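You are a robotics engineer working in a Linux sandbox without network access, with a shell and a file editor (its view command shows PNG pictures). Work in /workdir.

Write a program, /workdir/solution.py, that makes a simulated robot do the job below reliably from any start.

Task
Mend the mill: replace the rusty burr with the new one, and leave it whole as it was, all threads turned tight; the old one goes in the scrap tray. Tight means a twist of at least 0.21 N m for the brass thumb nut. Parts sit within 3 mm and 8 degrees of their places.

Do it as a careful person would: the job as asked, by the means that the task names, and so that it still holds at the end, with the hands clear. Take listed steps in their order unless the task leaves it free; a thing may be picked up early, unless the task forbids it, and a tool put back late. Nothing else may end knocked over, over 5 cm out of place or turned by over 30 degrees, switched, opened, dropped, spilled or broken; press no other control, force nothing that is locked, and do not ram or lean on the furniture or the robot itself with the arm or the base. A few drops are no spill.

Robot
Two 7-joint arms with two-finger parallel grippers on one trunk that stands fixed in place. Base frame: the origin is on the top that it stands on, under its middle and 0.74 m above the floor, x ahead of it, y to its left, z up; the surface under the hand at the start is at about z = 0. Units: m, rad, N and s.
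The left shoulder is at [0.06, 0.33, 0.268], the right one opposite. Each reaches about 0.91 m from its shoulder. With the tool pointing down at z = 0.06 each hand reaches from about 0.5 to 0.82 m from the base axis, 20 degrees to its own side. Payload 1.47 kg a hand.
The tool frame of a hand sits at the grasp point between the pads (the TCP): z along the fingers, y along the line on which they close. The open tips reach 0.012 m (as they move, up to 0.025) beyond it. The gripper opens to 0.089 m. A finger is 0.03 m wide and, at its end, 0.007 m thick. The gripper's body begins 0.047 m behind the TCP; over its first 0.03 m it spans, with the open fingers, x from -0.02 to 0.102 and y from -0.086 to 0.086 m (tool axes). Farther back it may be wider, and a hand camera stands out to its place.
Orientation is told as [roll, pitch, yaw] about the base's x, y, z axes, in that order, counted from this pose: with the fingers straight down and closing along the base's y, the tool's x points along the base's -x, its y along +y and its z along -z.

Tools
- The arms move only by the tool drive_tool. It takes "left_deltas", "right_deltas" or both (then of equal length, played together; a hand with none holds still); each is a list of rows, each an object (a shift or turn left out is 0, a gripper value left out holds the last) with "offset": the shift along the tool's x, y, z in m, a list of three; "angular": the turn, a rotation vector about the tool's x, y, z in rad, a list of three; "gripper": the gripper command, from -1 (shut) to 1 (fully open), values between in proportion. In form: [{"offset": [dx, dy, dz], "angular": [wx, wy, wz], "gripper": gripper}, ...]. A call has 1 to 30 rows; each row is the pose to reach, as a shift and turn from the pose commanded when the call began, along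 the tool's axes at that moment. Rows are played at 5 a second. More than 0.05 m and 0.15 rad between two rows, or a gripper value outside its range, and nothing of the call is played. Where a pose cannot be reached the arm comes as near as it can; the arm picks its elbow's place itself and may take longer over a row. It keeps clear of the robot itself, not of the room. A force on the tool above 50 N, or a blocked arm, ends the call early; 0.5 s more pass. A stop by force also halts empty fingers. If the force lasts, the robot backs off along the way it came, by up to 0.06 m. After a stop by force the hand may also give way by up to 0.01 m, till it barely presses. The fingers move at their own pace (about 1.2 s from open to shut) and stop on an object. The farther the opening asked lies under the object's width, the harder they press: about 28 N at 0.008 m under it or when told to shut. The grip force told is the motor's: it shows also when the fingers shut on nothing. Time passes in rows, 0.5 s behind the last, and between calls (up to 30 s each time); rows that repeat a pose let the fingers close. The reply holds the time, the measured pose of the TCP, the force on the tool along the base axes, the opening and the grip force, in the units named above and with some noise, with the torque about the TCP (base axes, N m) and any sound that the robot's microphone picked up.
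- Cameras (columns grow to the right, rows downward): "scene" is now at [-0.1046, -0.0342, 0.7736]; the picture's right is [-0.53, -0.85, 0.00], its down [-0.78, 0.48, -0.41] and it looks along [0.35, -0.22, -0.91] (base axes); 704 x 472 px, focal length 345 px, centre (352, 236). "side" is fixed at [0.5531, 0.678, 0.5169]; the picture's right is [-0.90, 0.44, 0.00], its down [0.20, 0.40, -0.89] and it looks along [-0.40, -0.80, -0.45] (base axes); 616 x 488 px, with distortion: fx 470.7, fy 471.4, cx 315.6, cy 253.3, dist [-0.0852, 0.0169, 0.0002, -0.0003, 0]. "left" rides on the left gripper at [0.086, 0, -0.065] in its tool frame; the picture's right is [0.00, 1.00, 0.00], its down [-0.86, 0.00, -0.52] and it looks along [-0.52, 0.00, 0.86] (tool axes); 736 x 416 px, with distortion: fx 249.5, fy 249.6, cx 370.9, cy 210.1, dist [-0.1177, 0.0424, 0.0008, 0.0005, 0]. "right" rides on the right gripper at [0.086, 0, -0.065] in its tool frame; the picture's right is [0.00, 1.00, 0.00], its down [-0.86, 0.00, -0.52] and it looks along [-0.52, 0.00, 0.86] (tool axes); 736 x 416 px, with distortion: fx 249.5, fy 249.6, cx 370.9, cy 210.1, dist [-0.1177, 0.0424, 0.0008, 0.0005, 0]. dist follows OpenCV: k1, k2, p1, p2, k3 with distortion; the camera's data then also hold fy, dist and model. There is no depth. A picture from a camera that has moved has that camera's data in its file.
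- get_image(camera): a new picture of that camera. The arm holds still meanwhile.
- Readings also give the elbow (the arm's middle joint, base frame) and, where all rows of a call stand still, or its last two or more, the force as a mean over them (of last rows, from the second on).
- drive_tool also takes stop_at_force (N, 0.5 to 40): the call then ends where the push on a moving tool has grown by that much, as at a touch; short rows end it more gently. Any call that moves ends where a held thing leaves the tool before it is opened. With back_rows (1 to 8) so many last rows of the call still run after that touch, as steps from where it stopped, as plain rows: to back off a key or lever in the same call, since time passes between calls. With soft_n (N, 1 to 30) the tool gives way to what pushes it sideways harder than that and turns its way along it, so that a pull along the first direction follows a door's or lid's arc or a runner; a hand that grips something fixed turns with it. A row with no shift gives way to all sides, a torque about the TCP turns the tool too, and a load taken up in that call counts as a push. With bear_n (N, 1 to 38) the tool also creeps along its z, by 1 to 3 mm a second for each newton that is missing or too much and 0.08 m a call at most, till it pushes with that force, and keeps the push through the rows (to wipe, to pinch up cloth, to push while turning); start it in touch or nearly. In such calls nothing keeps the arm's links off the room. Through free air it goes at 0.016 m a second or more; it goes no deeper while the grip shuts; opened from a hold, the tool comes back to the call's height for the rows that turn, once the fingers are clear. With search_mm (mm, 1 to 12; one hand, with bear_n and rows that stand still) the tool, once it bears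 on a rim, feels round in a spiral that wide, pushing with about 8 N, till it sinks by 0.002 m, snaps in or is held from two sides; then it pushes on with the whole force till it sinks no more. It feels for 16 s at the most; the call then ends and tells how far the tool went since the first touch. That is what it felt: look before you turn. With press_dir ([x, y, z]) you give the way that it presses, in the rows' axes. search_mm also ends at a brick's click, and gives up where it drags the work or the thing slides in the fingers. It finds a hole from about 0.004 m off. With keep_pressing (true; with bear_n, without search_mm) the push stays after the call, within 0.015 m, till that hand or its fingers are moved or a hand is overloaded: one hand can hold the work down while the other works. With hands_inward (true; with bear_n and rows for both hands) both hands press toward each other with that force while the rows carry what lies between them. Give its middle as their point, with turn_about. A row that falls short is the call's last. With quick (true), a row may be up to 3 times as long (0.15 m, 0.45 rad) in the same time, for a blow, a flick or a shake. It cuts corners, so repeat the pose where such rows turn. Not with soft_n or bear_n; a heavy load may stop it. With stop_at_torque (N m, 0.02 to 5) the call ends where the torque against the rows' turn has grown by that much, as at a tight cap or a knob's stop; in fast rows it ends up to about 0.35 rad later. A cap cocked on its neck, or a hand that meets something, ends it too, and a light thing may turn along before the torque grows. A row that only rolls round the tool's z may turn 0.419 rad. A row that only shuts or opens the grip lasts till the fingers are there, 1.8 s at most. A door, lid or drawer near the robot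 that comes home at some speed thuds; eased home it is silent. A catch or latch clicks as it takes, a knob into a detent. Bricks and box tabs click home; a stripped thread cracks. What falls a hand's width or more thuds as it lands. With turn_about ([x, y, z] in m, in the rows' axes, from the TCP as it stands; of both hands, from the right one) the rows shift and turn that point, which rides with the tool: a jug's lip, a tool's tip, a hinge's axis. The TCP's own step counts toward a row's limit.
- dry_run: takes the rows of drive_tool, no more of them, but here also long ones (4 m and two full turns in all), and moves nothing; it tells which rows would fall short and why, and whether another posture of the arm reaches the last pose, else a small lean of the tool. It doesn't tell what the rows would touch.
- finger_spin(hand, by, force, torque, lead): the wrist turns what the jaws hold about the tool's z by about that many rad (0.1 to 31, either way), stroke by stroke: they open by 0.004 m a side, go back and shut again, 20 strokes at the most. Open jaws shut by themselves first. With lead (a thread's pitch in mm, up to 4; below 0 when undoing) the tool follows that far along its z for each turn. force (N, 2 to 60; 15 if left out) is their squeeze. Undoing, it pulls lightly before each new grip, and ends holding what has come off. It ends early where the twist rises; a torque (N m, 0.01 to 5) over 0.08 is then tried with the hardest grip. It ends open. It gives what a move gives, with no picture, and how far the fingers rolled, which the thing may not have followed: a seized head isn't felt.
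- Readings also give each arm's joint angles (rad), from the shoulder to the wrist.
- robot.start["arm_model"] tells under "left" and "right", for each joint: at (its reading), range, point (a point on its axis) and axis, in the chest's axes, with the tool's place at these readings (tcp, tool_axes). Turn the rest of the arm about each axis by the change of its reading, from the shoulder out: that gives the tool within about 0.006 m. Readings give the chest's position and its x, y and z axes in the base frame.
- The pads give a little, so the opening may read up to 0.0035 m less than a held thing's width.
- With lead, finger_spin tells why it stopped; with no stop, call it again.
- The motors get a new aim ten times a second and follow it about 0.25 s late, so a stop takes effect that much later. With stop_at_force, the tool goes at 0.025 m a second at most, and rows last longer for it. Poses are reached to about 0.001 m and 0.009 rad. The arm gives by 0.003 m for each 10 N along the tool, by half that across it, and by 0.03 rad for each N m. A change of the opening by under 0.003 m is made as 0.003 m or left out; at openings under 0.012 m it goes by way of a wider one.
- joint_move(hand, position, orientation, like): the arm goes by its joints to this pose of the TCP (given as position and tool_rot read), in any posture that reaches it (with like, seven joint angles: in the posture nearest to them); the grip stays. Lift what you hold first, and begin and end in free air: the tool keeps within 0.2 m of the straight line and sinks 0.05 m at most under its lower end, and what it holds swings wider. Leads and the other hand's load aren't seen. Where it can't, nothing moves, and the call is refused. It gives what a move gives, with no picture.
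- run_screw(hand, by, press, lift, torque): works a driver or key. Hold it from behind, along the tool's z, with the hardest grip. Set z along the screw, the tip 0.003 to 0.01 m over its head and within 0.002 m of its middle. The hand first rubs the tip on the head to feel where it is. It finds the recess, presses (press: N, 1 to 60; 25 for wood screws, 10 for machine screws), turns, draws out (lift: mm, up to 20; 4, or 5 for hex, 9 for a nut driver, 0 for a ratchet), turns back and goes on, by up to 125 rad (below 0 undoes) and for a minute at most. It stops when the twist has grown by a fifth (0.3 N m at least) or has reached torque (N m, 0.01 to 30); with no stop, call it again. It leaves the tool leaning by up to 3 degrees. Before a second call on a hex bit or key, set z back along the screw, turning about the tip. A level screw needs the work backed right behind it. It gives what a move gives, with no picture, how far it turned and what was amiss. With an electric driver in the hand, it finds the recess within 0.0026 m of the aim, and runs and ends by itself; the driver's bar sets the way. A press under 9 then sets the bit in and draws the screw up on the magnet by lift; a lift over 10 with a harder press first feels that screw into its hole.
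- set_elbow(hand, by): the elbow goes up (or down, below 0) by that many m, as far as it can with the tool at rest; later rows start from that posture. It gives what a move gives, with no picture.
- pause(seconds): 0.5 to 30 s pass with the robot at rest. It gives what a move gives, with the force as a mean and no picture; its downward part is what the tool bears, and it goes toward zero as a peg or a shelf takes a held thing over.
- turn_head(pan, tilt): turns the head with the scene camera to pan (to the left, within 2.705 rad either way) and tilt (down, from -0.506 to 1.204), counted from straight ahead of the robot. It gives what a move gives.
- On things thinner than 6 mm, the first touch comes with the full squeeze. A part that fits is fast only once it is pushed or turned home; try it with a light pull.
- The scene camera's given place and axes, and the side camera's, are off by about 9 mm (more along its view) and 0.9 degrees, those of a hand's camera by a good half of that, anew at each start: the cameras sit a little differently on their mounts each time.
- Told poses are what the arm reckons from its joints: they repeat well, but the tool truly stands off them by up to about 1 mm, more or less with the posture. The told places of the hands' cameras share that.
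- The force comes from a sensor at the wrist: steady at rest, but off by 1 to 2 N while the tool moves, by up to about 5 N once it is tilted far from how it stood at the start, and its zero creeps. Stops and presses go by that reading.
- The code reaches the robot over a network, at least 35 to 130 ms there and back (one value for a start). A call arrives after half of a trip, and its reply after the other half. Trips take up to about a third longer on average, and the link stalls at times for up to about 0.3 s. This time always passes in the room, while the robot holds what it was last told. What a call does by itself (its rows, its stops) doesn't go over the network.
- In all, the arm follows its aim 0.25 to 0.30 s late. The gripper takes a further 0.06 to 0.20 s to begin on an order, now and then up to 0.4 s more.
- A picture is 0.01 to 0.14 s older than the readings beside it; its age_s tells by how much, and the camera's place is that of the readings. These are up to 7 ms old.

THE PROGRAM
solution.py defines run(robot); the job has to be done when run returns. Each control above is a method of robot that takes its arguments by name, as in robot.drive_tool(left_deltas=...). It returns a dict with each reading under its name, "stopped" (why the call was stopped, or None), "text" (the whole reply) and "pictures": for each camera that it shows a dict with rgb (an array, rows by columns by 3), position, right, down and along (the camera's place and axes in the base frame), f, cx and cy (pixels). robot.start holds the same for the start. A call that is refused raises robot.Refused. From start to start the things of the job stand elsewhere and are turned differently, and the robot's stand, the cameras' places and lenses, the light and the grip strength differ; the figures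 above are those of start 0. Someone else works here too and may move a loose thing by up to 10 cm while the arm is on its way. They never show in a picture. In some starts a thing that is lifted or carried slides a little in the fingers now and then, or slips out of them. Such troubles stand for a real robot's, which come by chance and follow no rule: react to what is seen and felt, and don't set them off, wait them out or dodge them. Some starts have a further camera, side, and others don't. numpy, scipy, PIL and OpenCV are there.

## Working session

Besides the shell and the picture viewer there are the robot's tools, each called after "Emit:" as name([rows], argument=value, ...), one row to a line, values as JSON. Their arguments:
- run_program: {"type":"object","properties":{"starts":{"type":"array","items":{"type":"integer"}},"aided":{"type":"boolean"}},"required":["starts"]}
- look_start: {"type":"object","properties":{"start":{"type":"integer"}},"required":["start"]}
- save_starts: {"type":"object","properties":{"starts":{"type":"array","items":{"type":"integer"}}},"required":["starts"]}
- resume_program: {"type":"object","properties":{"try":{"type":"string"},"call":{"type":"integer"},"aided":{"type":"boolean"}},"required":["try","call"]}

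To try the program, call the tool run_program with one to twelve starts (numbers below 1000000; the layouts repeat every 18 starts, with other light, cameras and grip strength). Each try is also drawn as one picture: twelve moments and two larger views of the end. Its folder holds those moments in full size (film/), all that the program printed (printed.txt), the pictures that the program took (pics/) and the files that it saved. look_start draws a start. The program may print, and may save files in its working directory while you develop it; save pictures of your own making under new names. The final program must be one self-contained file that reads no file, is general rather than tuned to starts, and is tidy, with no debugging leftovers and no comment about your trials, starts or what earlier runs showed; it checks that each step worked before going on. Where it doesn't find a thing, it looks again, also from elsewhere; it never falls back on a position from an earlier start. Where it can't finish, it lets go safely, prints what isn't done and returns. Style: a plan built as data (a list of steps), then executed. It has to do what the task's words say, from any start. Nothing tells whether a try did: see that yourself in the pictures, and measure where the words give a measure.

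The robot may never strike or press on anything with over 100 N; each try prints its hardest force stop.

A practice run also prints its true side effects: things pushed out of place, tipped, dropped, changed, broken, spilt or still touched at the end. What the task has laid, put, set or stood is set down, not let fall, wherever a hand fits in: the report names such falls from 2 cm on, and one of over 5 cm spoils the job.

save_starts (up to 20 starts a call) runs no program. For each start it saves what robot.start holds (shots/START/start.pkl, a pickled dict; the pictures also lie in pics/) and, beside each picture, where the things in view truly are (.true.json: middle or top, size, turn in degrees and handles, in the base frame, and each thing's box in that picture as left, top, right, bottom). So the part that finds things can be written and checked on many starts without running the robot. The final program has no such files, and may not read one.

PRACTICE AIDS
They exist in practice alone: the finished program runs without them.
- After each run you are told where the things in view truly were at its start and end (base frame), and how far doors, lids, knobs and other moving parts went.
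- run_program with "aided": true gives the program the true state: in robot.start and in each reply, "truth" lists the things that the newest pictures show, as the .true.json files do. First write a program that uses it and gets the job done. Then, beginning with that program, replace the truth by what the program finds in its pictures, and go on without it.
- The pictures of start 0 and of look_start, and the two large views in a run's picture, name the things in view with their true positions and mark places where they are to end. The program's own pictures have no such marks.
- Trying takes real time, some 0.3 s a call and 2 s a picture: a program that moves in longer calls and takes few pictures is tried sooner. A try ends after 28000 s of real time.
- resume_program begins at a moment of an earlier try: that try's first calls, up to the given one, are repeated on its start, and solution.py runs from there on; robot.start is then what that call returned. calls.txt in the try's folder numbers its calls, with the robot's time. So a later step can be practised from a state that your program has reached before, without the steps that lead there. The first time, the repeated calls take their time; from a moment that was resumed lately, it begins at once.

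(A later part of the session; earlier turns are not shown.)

```bash
cd /workdir && cat src/c_view.py
```

```text
# ------------------------------------------------------------------ pictures

class Camera:
    """What is learnt about the hand camera: its place on the tool and how it renders the table."""

    def __init__(self):
        self.mount = None
        self.table = None


class View:
    """One picture of the hand camera, with the tool's pose and opening at that moment."""

    def __init__(self, camera, picture, tool, opening):
        self.camera, self.tool, self.opening = camera, tool, opening
        self.rgb = cv2.GaussianBlur(picture["rgb"].astype(np.float32), (0, 0), 0.6)
        self.focal = np.array([picture["f"], picture.get("fy", picture["f"])])
        self.centre = np.array([picture["cx"], picture["cy"]])
        self.dist = picture.get("dist", (0, 0, 0, 0, 0))
        if camera.mount is None:
            axes = np.column_stack([picture["right"], picture["down"], picture["along"]])
            camera.mount = tool.inverse() @ Pose(picture["position"], turn(rotvec(axes)))
            ahead = grid(np.linspace(-0.2, 0.1, 30), np.linspace(-0.25, 0.25, 50), [0]) + tool.at_height(0).p
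            camera.table = np.percentile(self.read(self.rgb, self.project(ahead)), 65, axis=0)

    @property
    def eye(self):
        return self.tool @ self.camera.mount

    def project(self, points, mount=None):
        q = (self.tool @ (mount or self.camera.mount)).to_local(points)
        x, y = (q[..., i] / np.maximum(q[..., 2], 1e-3) for i in (0, 1))
        k1, k2, p1, p2, k3 = self.dist
        r2 = np.minimum(x * x + y * y, 9.0)
        gain = 1 + r2 * (k1 + r2 * (k2 + r2 * k3))
        return np.stack([x * gain + 2 * p1 * x * y + p2 * (r2 + 2 * x * x),
                         y * gain + 2 * p2 * x * y + p1 * (r2 + 2 * y * y)], -1) * self.focal + self.centre

    @staticmethod
    def read(image, pixels):
        columns, rows = (np.clip(pixels[..., i] + 0.5, 0, image.shape[1 - i] - 1).astype(int) for i in (0, 1))
        return image[rows, columns]

    def clear(self):
        """1 where the picture shows the room, 0 where the hand covers it and along its border."""
        mask = np.zeros(self.rgb.shape[:2], np.uint8)
        mask[4:round(0.87 * len(mask)), 4:-4] = 1
        for solid in finger_boxes(self.opening):
            pixels = self.project(self.tool.to_world(solid.corners)).clip(-5000, 5000)
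            cv2.fillConvexPoly(mask, cv2.convexHull(pixels.round().astype(np.int32)), 0)
        return cv2.erode(mask, np.ones((5, 5))).astype(np.float32)

    @cached_property
    def colours(self):
        """How well each pixel fits each colour, judged against the table's."""
        logs = np.log((self.rgb + 6) / (self.camera.table + 6)).astype(np.float32)
        light, red, blue = logs[..., 1], logs[..., 0] - logs[..., 1], logs[..., 2] - logs[..., 1]
        coarse = ndimage.percentile_filter(light[::8, ::8], 65, size=11)
        shade = light - cv2.resize(cv2.blur(coarse, (5, 5)), light.shape[::-1])
        neutral = ramp(abs(red + 0.02), 0.12, 0.07) * ramp(blue, -0.14, -0.07)
        steel = neutral * ramp(light, -1.2, -0.85) * np.maximum(ramp(shade, -0.08, -0.25), ramp(blue, 0.04, 0.1))
        return {
            "table": ramp(abs(red), 0.08, 0.04) * ramp(abs(blue), 0.09, 0.05) * ramp(light, -0.75, -0.55),
            "brass": ramp(blue, -0.3, -0.45),
            "wood": ramp(abs(red - 0.18), 0.13, 0.08) * ramp(abs(blue + 0.21), 0.17, 0.1) * ramp(light, -1.2, -0.9),
            "black": ramp(light, -0.6, -0.9) * ramp(red, 0.14, 0.06),
            "dark": ramp(light, -0.6, -0.9) * ramp(red, 0.5, 0.38),
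            "red": ramp(red, 0.42, 0.52) * ramp(light, -1.7, -1.3),
            "rust": ramp(red, 0.12, 0.22) * ramp(light, -0.95, -1.25) * ramp(blue, 0.07, 0) * ramp(blue, -0.5, -0.35),
            "steel": steel,
            "grey": np.maximum(steel, 0.6 * neutral),
        }

    @cached_property
    def grain(self):
        """The direction of the edges at each pixel, as cosine and sine of twice their normal's angle."""
        root = cv2.GaussianBlur(np.sqrt(self.rgb), (0, 0), 0.6)
        dy, dx = np.gradient(root, axis=(0, 1))
        xx, yy, xy = (dx * dx).sum(2), (dy * dy).sum(2), (dx * dy).sum(2)
        return cv2.GaussianBlur(np.dstack([xx - yy, 2 * xy]) / (xx + yy + 0.15)[..., None], (0, 0), 1.2)

    def shows(self, points, others):
        """Whether the bodies leave each point in view."""
        shown = np.ones(len(points), bool)
        for shape, pose in others:
            shown &= ~shape.hides(pose.to_local(points), pose.to_local(self.eye.p))
        return shown

    def patch(self, colour, point, radius):
        """The middle of the patch of this colour that lies next to where the point shows."""
        rows, columns = np.nonzero(self.colours[colour] * self.clear() > 0.5)
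        pixels, middle = np.column_stack([columns, rows]), self.project(point)
        size = self.focal[0] * radius / np.linalg.norm(point - self.eye.p)
        for widening in (2.5, 2, 1.5, 1.2, 1.2):
            near = np.linalg.norm(pixels - middle, axis=1) < widening * size
            if near.sum() < 0.2 * size ** 2:
                return None
            middle = pixels[near].mean(0)
        return middle

    def outline(self, shape, pose, others=()):
        """The contour points of a shape that the others leave in view, their pixels and normals."""
        eye = self.eye.p
        step = np.linalg.norm(eye - pose.to_world(shape.middle)) / self.focal[0] * max(2.5, 50 * shape.radius)
        points, tangents = shape.contour(pose.to_local(eye), step)
        points, tangents = pose.to_world(points), tangents @ pose.R.T
        shown = self.shows(points, others)
        points, tangents = points[shown], tangents[shown]
        pixels = self.project(points)
        return points, pixels, unit(self.project(points + 1e-4 * tangents) - pixels)[:, ::-1] * (1, -1)

    def nearest_edges(self, pixels, normals, reach):
        """How far along each normal the best edge lies, and how sure it is."""
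        s = np.arange(-reach - 1, reach + 1.01, 0.25)
        line = pixels[:, None] + s[:, None] * normals[:, None]
        beside = (normals[:, ::-1] * (1, -1))[:, None]
        profile = sum(cv2.remap(self.rgb, (line + k * beside).astype(np.float32), None, cv2.INTER_LINEAR,
                                borderMode=cv2.BORDER_REPLICATE) for k in (-1, 0, 1)) / 3
        slope, s = np.linalg.norm(profile[:, 4:] - profile[:, :-4], axis=2), s[2:-2]
        before, here, after = slope[:, :-2], slope[:, 1:-1], slope[:, 2:]
        peaks = np.where((here > before) & (here >= after), here, 0)
        best = np.argmax(np.sqrt(peaks) / (1 + (s[1:-1] / reach) ** 2), axis=1)
        before, here, after, peak = (a[np.arange(len(best)), best] for a in (before, here, after, peaks))
        vertex = np.clip((before - after) / (2 * (before - 2 * here + after) - 1e-6), -0.5, 0.5)
        return s[best + 1] + 0.25 * vertex, ramp(peak, 3, 15)


# ------------------------------------------------------------------ finding things in pictures

ON_TABLE = np.array([0.01, 0.01, 0, 0, 0, 0.3])                 # how far a fit may shift and turn a thing
ANYHOW = np.array([0.01, 0.01, 0.01, 0.3, 0.3, 0.3])
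IN_HAND = np.array([0.008, 0.0005, 0.008, 0.01, 0.1, 0.1])
ON_SPINDLE = np.array([0.0005, 0.0005, 0.005, 0, 0, 0.3])
SAGGING = np.array([0.001, 0.001, 0.005, 0.03, 0.1, 0.3])
MOUNT_PLAY = np.array([0.005, 0.005, 0.007, 0.008, 0.008, 0.008])


def nudge(x):
    return Pose(x[:3], turn(x[3:6]))


def fit(views, bodies, frame, play, others=(), reaches=(5, 3, 2, 1.5), calibrate=False):
    """Draws a rigid group of (shape, pose) onto the edges in the views, within the play along the frame's axes.

    Returns the first body's new pose and the share of the outline that meets an edge.
    With calibrate, the camera's mount is corrected as well.
    """
    camera, play = views[0].camera, np.concatenate([play, MOUNT_PLAY * calibrate])
    mount, x, free, masks = camera.mount, np.zeros(12), np.flatnonzero(play), [v.clear() for v in views]

    def motion(y):
        return frame @ nudge(y * play) @ frame.inverse()

    for reach in reaches:
        moved, rows, misses, weights = motion(x), [], [], []
        placed = [(shape, moved @ pose) for shape, pose in bodies]
        trials = [(motion(y) @ moved.inverse(), mount @ nudge((y * play)[6:])) for y in x + 0.01 * np.eye(12)[free]]
        for view, mask in zip(views, masks):
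            found = [view.outline(*body, placed[:i] + placed[i + 1:] + list(others)) for i, body in enumerate(placed)]
            points, pixels, normals = (np.vstack(a) for a in zip(*found))
            points, pixels, normals = (a[view.read(mask, pixels) > 0] for a in (points, pixels, normals))
            if len(points):
                miss, weight = view.nearest_edges(pixels, normals, reach)
                rows.append(np.column_stack([((view.project(m.to_world(points), c) - pixels) * normals).sum(1) / 0.01
                                             for m, c in trials]))
                misses.append(miss)
                weights.append(weight)
        if sum(map(len, misses)) < 15:
            return bodies[0][1], 0.0
        slopes, miss, weight, step = np.vstack(rows), np.concatenate(misses), np.concatenate(weights), 0 * x[free]
        for _ in range(4):
            w = weight ** 2 / (1 + ((miss - slopes @ step) * 3 / reach) ** 2)
            step = np.linalg.solve(slopes.T * w @ slopes + np.eye(len(free)), slopes.T @ (w * miss) - x[free])
        x[free] += step
        camera.mount = mount @ nudge((x * play)[6:])
    return motion(x) @ bodies[0][1], float(np.mean(weight * np.exp(-(miss - slopes @ step) ** 2)))


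def centre_on_nut(views, mill):
    """Corrects the mill's place and the camera's mount roughly, by where the brass of the nut shows."""
    camera, nut = views[0].camera, mill.to_world((SEAT[NUT] + 0.011) * UP)
    seen = [(view, pixel) for view in views if (pixel := view.patch("brass", nut, 0.016)) is not None]

    def misses(x):
        mount, point = camera.mount @ nudge(x[:6] * MOUNT_PLAY), nut + 0.02 * np.append(x[6:], 0)
        return np.concatenate([x] + [view.project(point, mount) - pixel for view, pixel in seen])

    x = optimize.least_squares(misses, np.zeros(8), loss="soft_l1").x
    camera.mount = camera.mount @ nudge(x[:6] * MOUNT_PLAY)
    return mill.shifted(0.02 * np.append(x[6:], 0))


def likeness(views, masks, bodies, shifts, others=(), edges=True):
    """For each shift of the bodies, how well the views show their colours and outlines (about 0 to 1)."""
    sums = {}

    def add(key, values, seen):
        sums[key] = sums.get(key, 0) + np.array([(values * seen).sum(1), seen.sum(1) + 0.1 * seen.shape[1]])

    for view, mask in zip(views, masks):
        middle = bodies[0][1].to_world(bodies[0][0].middle)
        moves = (view.project(middle + shifts) - view.project(middle))[:, None]
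        for shape, pose in bodies:
            for colour, points in shape.filling.items():
                points = pose.to_world(points[::1 + len(points) // 60])
                pixels = view.project(points) + moves
                add(colour, view.read(view.colours[colour], pixels), view.read(mask, pixels) * view.shows(points, others))
            if edges:
                _, pixels, normals = view.outline(shape, pose, others)
                doubled = np.column_stack([normals[:, 0] ** 2 - normals[:, 1] ** 2, 2 * normals.prod(1)])
                add("edges", (view.read(view.grain, pixels + moves) * doubled).sum(2), view.read(mask, pixels + moves))
    shares = {key: 1.1 * total / count for key, (total, count) in sums.items()}
    outline = shares.pop("edges", None)
    colour = np.mean(list(shares.values()), axis=0)
    return (colour + outline) / 2 if edges else colour


def table_places(z, step):
    return grid(np.arange(-0.15, 0.88, step), np.arange(-0.98, 0.6, step), [z])


def sightings(views, thing, places, others, count, doubt=0.0):
    """Those of the places where the views best show the thing's mark amid other colours."""
    colour, _, radius = thing.mark
    total, seen = np.zeros(len(places)), np.zeros(len(places))
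    for view in views:
        mask = view.clear()
        image = cv2.blur(view.colours[colour] * mask, (3, 3))
        shown = np.flatnonzero(view.read(mask, view.project(places)) * view.shows(places, others))
        inside = view.read(image, view.project(places[shown, None] + ring(0.55 * radius, 0, 5))).mean(1)
        marked = shown[inside > 0.1]
        around = view.read(image, view.project(places[marked, None] + ring(3 * radius, 0, 10)))
        total[marked] += np.sqrt(np.clip(inside[inside > 0.1] - np.sort(around)[:, 6], 0, 1))
        seen[shown] += 1
    score, best = total / (seen + 0.5) - doubt, []
    while len(best) < count and score.max() > 0.25:
        best.append(places[score.argmax()])
        score[np.linalg.norm(places - best[-1], axis=1) < 0.02 + radius] = 0
    return best


def shortlist(views, bodies, seeds, shifts, count, others=(), edges=True):
    """The seed poses that are most like the views, each at its best shift."""
    masks = [view.clear() for view in views]
    scores = [likeness(views, masks, bodies(seed), shifts, others, edges) for seed in seeds]
    best = sorted(range(len(seeds)), key=lambda k: -scores[k].max())[:count]
    return [seeds[k].shifted(shifts[scores[k].argmax()]) for k in best]


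def judged_fit(views, thing, seed, play, others, axes=None):
    """Fits the thing from a seed; returns its pose, and how well edges and colours bear that out."""
    pose, quality = fit(views, thing.body(seed), Pose(seed.to_world(thing.pivot), axes), play, others)
    colour = likeness(views, [view.clear() for view in views], thing.body(pose), np.zeros((1, 3)), others, edges=False)
    return pose, quality * math.sqrt(colour[0])


def track(views, thing, pose, play, others, axes=np.eye(3)):
    """Measures a thing that should be near this pose, within the play along the axes."""
    spin = 0.35 if thing.period == math.pi / 3 else 0.06
    shifts = grid(*(np.arange(-4, 5) * 0.25 * p if p > 0.002 else [0] for p in play[:3])) @ axes.T
    turns = grid([0], [0, -0.1, 0.1] if play[4] else [0], [0, -spin, spin] if thing.period else [0])
    seeds = [pose.turned(axes @ by, pose.to_world(thing.pivot)) for by in turns]
    fits = [judged_fit(views, thing, seed, play, others, axes) for seed in shortlist(views, thing.body, seeds, shifts, 3)]
    return max(fits, key=lambda pair: pair[1])


def attitudes(thing):
    """Turns that cover all the ways in which a thing can stand or lie."""
    if not thing.grips:
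        return [turn(spin * UP) for spin in np.arange(0, thing.period, 0.12)]
    return [turn(tilt * level(way)) @ turn(spin * UP)
            for tilt in np.linspace(0, math.pi, 11)
            for way in np.linspace(0, 2 * math.pi, max(1, round(20 * math.sin(tilt))), endpoint=False)
            for spin in np.arange(0, max(thing.period, 0.1), 0.32 if thing is CRANK else 0.53)]


def recognise(views, thing, place, others):
    """Measures a thing whose mark was sighted near the place, however it lies; it has to rest on something."""
    step, low, found = max(0.003, thing.shape.radius / 20), place[2] < MILL_TOP, []
    coarse, fine = (grid(s, s, [0] if low else s) for s in (np.arange(-1, 2) * 3 * step, np.arange(-4, 5) * step))
    seeds = [Pose(place - R @ thing.mark[1], R) for R in attitudes(thing)]
    if low:
        seeds = [seed.raised(-seed.to_world(thing.shape.corners)[:, 2].min()) for seed in seeds]
        seeds = [seed for seed in seeds if seed.to_world(thing.mark[1])[2] < place[2] + 0.025]
    for least, most, count in ((0, 0.2, 2), (0.2, 2.6, 6), (2.6, 4, 2)):
        band = [seed for seed in seeds if least <= seed.tilt < most]
        band = shortlist(views, thing.body, band, coarse, 25 * count, edges=False)
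        for seed in shortlist(views, thing.body, band, fine, count):
            pose, credit = judged_fit(views, thing, seed, ANYHOW if thing.grips else ON_TABLE, others)
            space = clearance(pose.to_world(thing.shape.corners), others) if thing.grips else 0
            found.append((pose, credit / (1 + ((space if low else min(space, 0.002)) / 0.005) ** 2)))
    return max(found, key=lambda pair: pair[1])


def whole_mill(pose):
    return MILL.body(pose) + CRANK.body(pose.raised(SEAT[CRANK])) + NUT.body(pose.raised(SEAT[NUT]))


def spot_mill(views):
    """The rough pose of the mill with its crank and nut on, or None."""
    places = sightings(views, MILL, table_places(MILL.mark[1][2], 0.008), (), 3)
    seeds = [standing(x, y, 0, yaw) for x, y, _ in places for yaw in np.arange(0, 2 * math.pi, 0.15)]
    steps = np.arange(-8, 9) * 0.005
    return next(iter(shortlist(views, whole_mill, seeds, grid(steps, steps, [0]), 1, edges=False)), None)


class Table:
    """How much bare table there is round each point, leaving aside the things of the job."""
    STEP = 0.01
    AXES = np.arange(-0.2, 0.95, STEP), np.arange(-1.05, 0.7, STEP)
    CELLS = grid(*AXES, [0])

    def __init__(self, views=(), bodies=()):
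        self.votes, self.seen = np.zeros(len(self.CELLS)), np.full(len(self.CELLS), 0.1)
        self.learn(views, bodies)

    def learn(self, views, bodies):
        for view in views:
            pixels = view.project(self.CELLS)
            shown = view.read(view.clear(), pixels) * view.shows(self.CELLS, bodies)
            self.votes += shown * view.read(cv2.blur(view.colours["table"], (3, 3)), pixels)
            self.seen += shown
        for shape, pose in bodies:
            beneath = shape.distance(pose.to_local(self.CELLS)) < 0.03
            self.votes[beneath] = self.seen[beneath] = 10
        bare = ndimage.median_filter((self.votes / self.seen).reshape([len(axis) for axis in self.AXES]), 3) > 0.6
        bare = ndimage.binary_opening(bare, iterations=3)
        self.rooms = (ndimage.distance_transform_edt(bare) - ndimage.distance_transform_edt(~bare)) * self.STEP

    def room(self, points):
        """The distance to the nearest other thing or edge; negative within them."""
        index = [(np.asarray(points)[..., i] - axis[0]) / self.STEP for i, axis in enumerate(self.AXES)]
        return ndimage.map_coordinates(self.rooms, np.reshape(index, (2, -1)), order=1, mode="nearest")
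```

```bash
cd /workdir && cat src/d_arm.py src/e_scene.py
```

```text
# ------------------------------------------------------------------ moving an arm

SHOULDERS = {"left": np.array([0.06, 0.33, 0.0]), "right": np.array([0.06, -0.33, 0.0])}
SHOULDER = SHOULDERS["right"]
WIDE_OPEN = 0.089


class Setback(Exception):
    """Something did not go as planned; the step can be taken up again."""


def to_polar(tool, shoulder=SHOULDER):
    """Radius, azimuth, height, twist and lean of a tool; at twist 0 its camera is on the far side."""
    azimuth, lean = bearing(tool.p - shoulder), between(-UP, tool.R[:, 2])
    twist = wrap(bearing(turn(-lean) @ tool.R[:, 0]) - azimuth)
    return np.array([gap(tool.p, shoulder), azimuth, tool.p[2], twist, *(turn(-azimuth * UP) @ lean)[:2]])


def from_polar(radius, azimuth, z, twist, lean_x=0.0, lean_y=0.0, shoulder=SHOULDER):
    R = turn(azimuth * UP) @ turn([lean_x, lean_y, 0]) @ turn((twist + math.pi) * UP) @ FINGERS_DOWN
    return Pose(shoulder + radius * level(azimuth) + z * UP, R)


def plumb(x, y, z, twist):
    return from_polar(gap((x, y), SHOULDER), bearing(np.array([x, y]) - SHOULDER[:2]), z, twist)


def straight(start, goal, step=0.045, angle_step=0.14):
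    distance, angle = apart(start, goal)
    count, by = max(1, math.ceil(distance / step), math.ceil(angle / angle_step)), rotvec(start.R.T @ goal.R)
    return [Pose(start.p + (goal.p - start.p) * k / count, start.R @ turn(by * k / count)) for k in range(1, count + 1)]


def through(stops, **steps):
    legs = [leg for leg in itertools.pairwise(stops) if max(apart(*leg)) > 1e-4]
    return [pose for leg in legs for pose in straight(*leg, **steps)] or stops[-1:]


class Arm:
    """One arm: where its tool is, where it was last told to be, and the ways of moving it."""

    def __init__(self, robot, hand):
        self.robot, self.hand, self.shoulder = robot, hand, SHOULDERS[hand]
        self.hold = None        # the width of what it carries
        self.note(robot.start)
        self.aim = self.tool

    def note(self, reply):
        R = Rotation.from_euler("xyz", reply[self.hand + "_tool_rot"]).as_matrix() @ FINGERS_DOWN
        self.tool = Pose(reply[self.hand + "_position"], R)
        self.opening = reply[self.hand + "_width"]
        self.stop = reply.get("stopped") or ""
        wrist = reply[self.hand + "_joint angles"][6] * (1 if self.hand == "left" else -1)
        self.twist = wrist + wrap(to_polar(self.tool, self.shoulder)[3] - wrist)

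    def rows(self, poses):
        """The poses as rows, with turns that run on past half a turn."""
        rows, before = [], np.zeros(3)
        for step in (self.aim.inverse() @ pose for pose in poses):
            by = rotvec(step.R)
            before = min(by, by - 2 * math.pi * unit(by), key=lambda option: np.linalg.norm(option - before))
            rows.append({"offset": step.p.tolist(), "angular": before.tolist()})
        return rows

    def drive(self, rows, **options):
        """Plays rows; tells whether they ended short of the last one."""
        step = Pose(rows[-1].get("offset", (0, 0, 0)), turn(rows[-1].get("angular", (0, 0, 0))))
        reply = self.robot.drive_tool(**{self.hand + "_deltas": rows}, **options)
        self.note(reply)
        self.aim = self.aim @ step
        distance, angle = apart(self.tool, self.aim)
        short = bool(self.stop) or distance > 0.005 + 0.015 * np.linalg.norm(step.p) or angle > 0.06
        if short or "bear_n" in options:
            self.aim = self.tool
        elif distance > 0.002 and not options:
            self.aim = Pose(self.tool.p, self.aim.R)
        if self.hold and (abs(self.opening - self.hold) > 0.004 or "left the tool" in self.stop):
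            raise Setback("the part slipped in the fingers")
        return short

    def follow(self, poses, **options):
        """Goes through the poses, in calls of at most 30 rows and under half a turn; tells whether it was stopped."""
        while poses:
            count = 1
            while count < min(30, len(poses)) and apart(self.aim, poses[count])[1] < 2.9:
                count += 1
            if self.drive(self.rows(poses[:count]), **options):
                return True
            poses = poses[count:]
        return False

    def glide(self, poses):
        if self.follow(poses):
            raise Setback(f"the {self.hand} hand did not get where it should")

    def line(self, goal):
        self.glide(straight(self.aim, goal))

    def touch(self, goal, force, step=0.003):
        """Moves gently toward the goal; tells whether it met something."""
        return self.follow(straight(self.aim, goal, step), stop_at_force=force)

    def arc(self, goal, height=0.0):
        """Poses round the shoulder from above the hand to above the goal, at least this high; drawn in if far out."""
        start, end = to_polar(self.aim, self.shoulder), to_polar(goal, self.shoulder)
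        start[3] = self.twist + wrap(start[3] - self.twist)
        start[2], end[2] = max(start[2], height), max(end[2], height)
        by, radius = end - start, max(start[0], end[0])
        inset = np.clip(radius - 0.5, 0, 0.15 * min(1, abs(by[1]) + abs(by[3])))
        length = math.hypot(abs(by[0]) + math.pi * inset, by[2], by[1] * radius)
        angle = abs(by[1] + by[3]) + math.hypot(*by[4:]) + abs(by[1]) * max(math.hypot(*start[4:]), math.hypot(*end[4:]))
        shares = np.linspace(0, 1, 1 + max(1, math.ceil(length / 0.04), math.ceil(angle / 0.13)))
        path = start + np.outer(shares, by)
        path[:, 0] -= inset * np.sin(math.pi * shares)
        return [from_polar(*place, self.shoulder) for place in path]

    def swing(self, goal, height):
        self.glide(through([self.aim, *self.arc(goal, height), goal]))

    def reaches(self, poses):
        poses = poses[::-1][::math.ceil(len(poses) / 30)][::-1]
        return "every row is in reach" in self.robot.dry_run(**{self.hand + "_deltas": self.rows(poses)})["text"]

    def straighten(self, goal):
        """Goes by the joints to a plumb pose, with the elbow up and in line."""
        _, azimuth, _, twist, *_ = to_polar(goal, self.shoulder)
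        side = 1 if self.hand == "left" else -1
        orientation = Rotation.from_matrix(goal.R @ FINGERS_DOWN).as_euler("xyz").tolist()
        self.note(self.robot.joint_move(hand=self.hand, position=goal.p.tolist(), orientation=orientation,
                                        like=[-side * azimuth, -0.4, 0, 2.2, 0, 1.4, side * twist]))
        self.aim = goal if apart(self.tool, goal)[0] < 0.003 else self.tool

    def set_jaws(self, opening):
        self.hold, rows = None, [{"gripper": min(1.0, opening / WIDE_OPEN * 2 - 1)}]
        if self.drive(rows):
            self.drive(rows)

    def roll(self, by, step=0.4, rise=0.0, **options):
        """Turns the tool about itself, anticlockwise as seen from behind; tells whether it was stopped."""
        count = max(1, math.ceil(abs(by) / step))
        for done in range(0, count, 30):
            shares = np.arange(1, min(30, count - done) + 1) / count
            if self.drive([{"offset": [0, 0, -rise * k], "angular": [0, 0, -by * k]} for k in shares], **options):
                return True
        return False


# ------------------------------------------------------------------ what is where, and where the hand fits

UPRIGHT = 0.15          # a thing tilted less than this stands
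OVERTURNED = 2.3        # and one tilted more than this is upside down
CLEAR_OF_ALL = 0.29     # nothing on the table is taller
CLEAR_OF_PARTS = 0.065  # no loose part is
JAW_PLAY = 0.018        # how much wider than a part the jaws open


def approach(grasp):
    """The poses on the way to a grasp; backwards, they are the way from it."""
    return [grasp.raised(0.04).advanced(-0.08), grasp.raised(0.04), grasp]


def strain(tool):
    """How awkward a tool pose is for the arm."""
    twist, wrist = abs(to_polar(tool)[3]), gap(tool.advanced(-0.25).p, SHOULDER)
    return 0.05 * twist + 2 * max(0, twist - 2.6) + 25 * max(0, 0.21 - wrist, wrist - 0.68)


def cheapest(entries, count=None):
    return sorted(entries, key=lambda entry: entry[0])[:count]


class Scene:
    """The poses of the things as last seen, the one that the hand holds, and those that are missing."""

    def __init__(self):
        self.where = {}
        self.lost = {}          # where each missing thing was last known to be
        self.held = None        # the thing in the hand,
        self.in_hand = None     # and its pose in the tool frame
        self.table = Table()
        self.wall = 0.70        # the wall behind the table is no nearer

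    def bodies(self, *but):
        bodies = [(thing.shape, pose) for thing, pose in self.where.items() if thing not in but]
        return bodies + ([(SPINDLE, self.where[MILL])] if MILL in self.where and MILL not in but else [])

    def record(self, thing, pose):
        """Notes where a thing is; a part is taken to rest on what it is close to, and to stand if it nearly does."""
        self.where[thing] = pose
        self.lost.pop(thing, None)
        self.wall = max(self.wall, self.corners(thing)[:, 0].max())
        if not thing.grips:
            return
        seated = abs(pose.p[2] - SEAT[thing]) < 0.003
        if self.corners(thing)[:, 2].min() < 0.012:
            self.where[thing] = pose = standing(*pose.p, pose.yaw) if pose.tilt < 2 * UPRIGHT else pose
            self.where[thing] = pose.raised(TRAY_FLOOR * self.in_tray(thing) - self.corners(thing)[:, 2].min())
        elif self.on_spindle(thing) and (seated or thing is not CRANK):
            self.where[thing] = standing(*self.where[MILL].p[:2], SEAT[thing] if seated else pose.p[2], pose.yaw)

    def corners(self, thing):
        return self.where[thing].to_world(thing.shape.corners)

    def forget(self, thing):
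        self.lost[thing] = self.where.pop(thing).p

    def move_mill(self, pose):
        """Takes a new pose of the mill, and of the parts that sit on it."""
        old = self.where[MILL]
        pose = pose.turned((wrap(pose.yaw - old.yaw, MILL.period) + old.yaw - pose.yaw) * UP)
        for thing in [thing for thing in self.where if thing is MILL or self.on_mill(thing)]:
            self.where[thing] = pose @ old.inverse() @ self.where[thing]

    def on_mill(self, thing):
        return self.where[thing].to_world(thing.shape.middle)[2] > MILL_TOP

    def on_spindle(self, thing):
        pose = self.where[thing]
        return gap(pose.p, self.where[MILL].p) < 0.006 and pose.tilt < 2 * UPRIGHT

    def is_seated(self, part):
        return self.on_spindle(part) and abs(self.where[part].p[2] - SEAT[part]) < 0.001

    def in_tray(self, thing):
        middle = self.where[thing].to_world(thing.shape.middle)
        return TRAY in self.where and bool((abs(self.where[TRAY].to_local(middle)) < (0.05, 0.04, 0.04)).all())

    def on_table(self, thing):
        """Whether a thing rests on the bare table, out of the way."""
        corners = self.corners(thing)
        return corners[:, 2].min() < 0.003 and clearance(corners + 0.02 * UP, self.bodies(thing)) > 0.008

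    def way_out(self, thing):
        """The shift that lifts a thing free: off the spindle, or out of the hopper and away from what is in it."""
        pose = self.where[thing]
        if not self.on_mill(thing):
            return 0.03 * UP
        aside = (pose.p - self.where[MILL].p) * (1, 1, 0)
        rise = max(0.02, SPINDLE_TOP + 0.01 - pose.p[2])
        return rise * UP + (0.02 * unit(aside) if np.linalg.norm(aside) > 0.015 else 0)

    def hand(self, tool, opening):
        """Points of the hand and of what it holds."""
        points = [finger_points(round(opening, 3)), WRIST]
        return tool.to_world(np.vstack(points + ([self.in_hand.to_world(self.held.shape.corners)] if self.held else [])))

    def room(self, points):
        """How far the points keep from the wall and from things that are not known, such as the leaflet."""
        beside = np.where(points[:, 2] < CLEAR_OF_ALL, self.table.room(points), 0.1)
        return min(beside.min(), self.wall - points[:, 0].max())

    def cleared(self, tool, opening, floor=CLEAR_OF_PARTS):
        """The tool pose, raised till the hand is above the floor and well clear of everything."""
        points = self.hand(tool, opening)
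        rise = max(0, (np.where(self.table.room(points) < 0.005, CLEAR_OF_ALL, floor) - points[:, 2]).max())
        while clearance(points + rise * UP, self.bodies()) < 0.025:
            rise += 0.01
        return tool.raised(rise)

    def crowding(self, tool, opening, others):
        """What it costs that the hand comes close to other things at a pose and on the way to it."""
        points = np.vstack([pose.to_world(WRIST) for pose in approach(tool)]
                           + [tool.raised(0.03).to_world(finger_points(opening))])
        space, room = clearance(points, others), self.room(points)
        return 15 * max(0, 0.02 - space) + 300 * max(0, 0.003 - space) + 10 * max(0, 0.03 - room) + 40 * max(0, -room)

    @staticmethod
    def closings(grip, pose):
        """The lines on which the fingers can close on a grip."""
        axis = UP if pose.tilt < UPRIGHT else pose.R[:, 2]
        if grip.across:
            first, turns = pose.R @ grip.across, (0, math.pi)
        else:
            first = np.cross(UP, axis) if abs(axis[2]) < 0.999 else pose.R[:, 0]
            turns = np.arange(24) * math.pi / 12
        lines = [turn(angle * axis) @ unit(first - (first @ axis) * axis) for angle in turns]
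        return [line for line in lines if abs(line[2]) < 0.4]

    def grasps(self, thing, goal=None):
        """Tool poses and grips by which to take a thing, best first: plumb if it stands, else leaning to right it."""
        pose, others, found, ranked = self.where[thing], self.bodies(thing), [], []
        near = [body for body in self.bodies() if gap(body[1].p, pose.p) < 0.2]
        for grip in thing.grips:
            for line, lean in itertools.product(self.closings(grip, pose), np.arange(-6, 7) * 0.15):
                z = turn(lean * line) @ unit(line * line[2] - UP)
                tool = Pose(pose.to_world(grip.middle), np.column_stack([np.cross(line, z), line, z]))
                tool = tool.advanced(grip.bite - tip_reach(grip.width))
                found.append((strain(tool) + self.grasp_cost(thing, grip, tool, lean, goal), tool, grip))
        for cost, tool, grip in cheapest(found, 120):
            if ranked and cost > cheapest(ranked, 12)[-1][0] and len(ranked) >= 12:
                break
            more, tool = self.eased(tool, grip, near)
            ranked.append((cost + more + self.crowding(tool, grip.width + JAW_PLAY, others), tool, grip))
        return [entry[1:] for entry in cheapest(ranked)]

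    def grasp_cost(self, thing, grip, tool, lean, goal):
        """What a grasp leaves to be done before the thing can be carried upright to its goal."""
        pose, second = self.where[thing], grip is not thing.grips[0]
        if pose.tilt < UPRIGHT:
            later = strain(goal @ pose.inverse() @ tool) if goal else 0
            return 0.7 * second + later + (0.8 + abs(lean) if lean else 0)
        axis = tool.R.T @ pose.R[:, 2]
        slant, cost = math.acos(np.clip(-axis[2], -1, 1)), abs(tool.R[2, 1]) + 0.3 * lean ** 2
        if pose.tilt > OVERTURNED and thing is CRANK:
            return cost + 3 * second + math.pi - slant
        slant -= thing.lying * (pose.tilt > OVERTURNED)
        return cost + 0.7 * (second != (pose.tilt > 1)) + 0.3 * slant + 4 * max(0, slant - (1.1 if axis[0] > 0 else 0.55))

    @staticmethod
    def eased(tool, grip, bodies):
        """Draws a grasp back, or to the pads' edge, as far as the fingers need; returns the cost and the pose."""
        fingers, options = np.vstack([finger_points(grip.width + more) for more in (0.002, JAW_PLAY)]), []
        for side, back in sorted(grid((0, -0.006, 0.006, -0.011, 0.011), np.arange(0, grip.bite, 0.002)).tolist(),
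                                 key=lambda shift: abs(shift[0]) + shift[1]):
            pose = tool @ Pose((side, 0, -back))
            points = pose.to_world(fingers)
            lack = max(0, 0.0004 - clearance(points, bodies), 0.0015 - points[:, 2].min())
            options.append((50 * (abs(side) + back) + 300 * lack, pose))
            if not lack:
                break
        return cheapest(options)[0]

    def free_spots(self, near):
        """A few places on the table with much room round them, within easy reach; right below, if that will do."""
        places = table_places(0.012, 0.02)
        places = places[abs(np.linalg.norm(places - SHOULDER, axis=1) - 0.41) < 0.12]
        inland, distance = self.table.room(places), np.linalg.norm(places - near, axis=1)
        room = np.min([inland] + [shape.distance(pose.to_local(places)) for shape, pose in self.bodies()], axis=0)
        score = np.minimum(room, 0.13) + 0.3 * np.minimum(inland, 0.25) - 0.1 * distance
        score += (room > 0.07) * (np.linalg.norm((places - near)[:, :2], axis=1) < 0.015)
        spots = []
        for _ in range(4):
            spots.append(places[score.argmax()] * (1, 1, 0))
            score[np.linalg.norm(places - spots[-1], axis=1) < 0.08] = -1
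        return spots

    def placings(self, spots, opening):
        """Tool poses that set the held thing down on one of the spots, best first: upright if it can be."""
        thing, others, found = self.held, self.bodies(), []
        righting = between(self.in_hand.R[:, 2], -UP)
        slant, wide = np.linalg.norm(righting), round(opening + JAW_PLAY, 3)
        rests = [(0, 0), (0.18, 0.3), (0.36, 0.6), (slant, 3.5)]
        if thing is not CRANK or abs(self.in_hand.R[1, 0]) > 0.8:
            rests += [(thing.lying + more, 2 + 2 * abs(more)) for more in (0, -0.15, 0.15)]
        for (rest, cost), (rank, spot), twist in itertools.product(rests, enumerate(spots), np.arange(-7, 8) * 0.37):
            if not -UPRIGHT < slant - rest < 1.2:
                continue
            tool = plumb(*spot, twist) @ Pose(R=turn(unit(righting) * (slant - rest)))
            part = tool @ self.in_hand
            tool = tool.shifted((spot - part.to_world(thing.shape.middle)) * (1, 1, 0))
            tool = tool.raised(spot[2] - part.to_world(thing.shape.corners)[:, 2].min())
            fall = max(0, spot[2] - self.hand(tool, opening)[:, 2].min())
            outward = level(bearing(spot - SHOULDER))
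            cost += 0.1 * rank + 40 * fall + 5 * (fall > 0.014) + 0.3 * (slant - rest) ** 2 + strain(tool)
            cost += 0.4 * max(0, tool.R[:, 2] @ outward) - 0.3 * part.R[:, 2] @ outward
            found.append((cost + 0.1 * abs(abs(twist) - 1.5) * (thing is CRANK), tool.raised(fall)))
        ranked = [(cost + self.crowding(tool, wide, others), tool) for cost, tool in cheapest(found, 150)]
        return [tool for _, tool in cheapest(ranked)]
```

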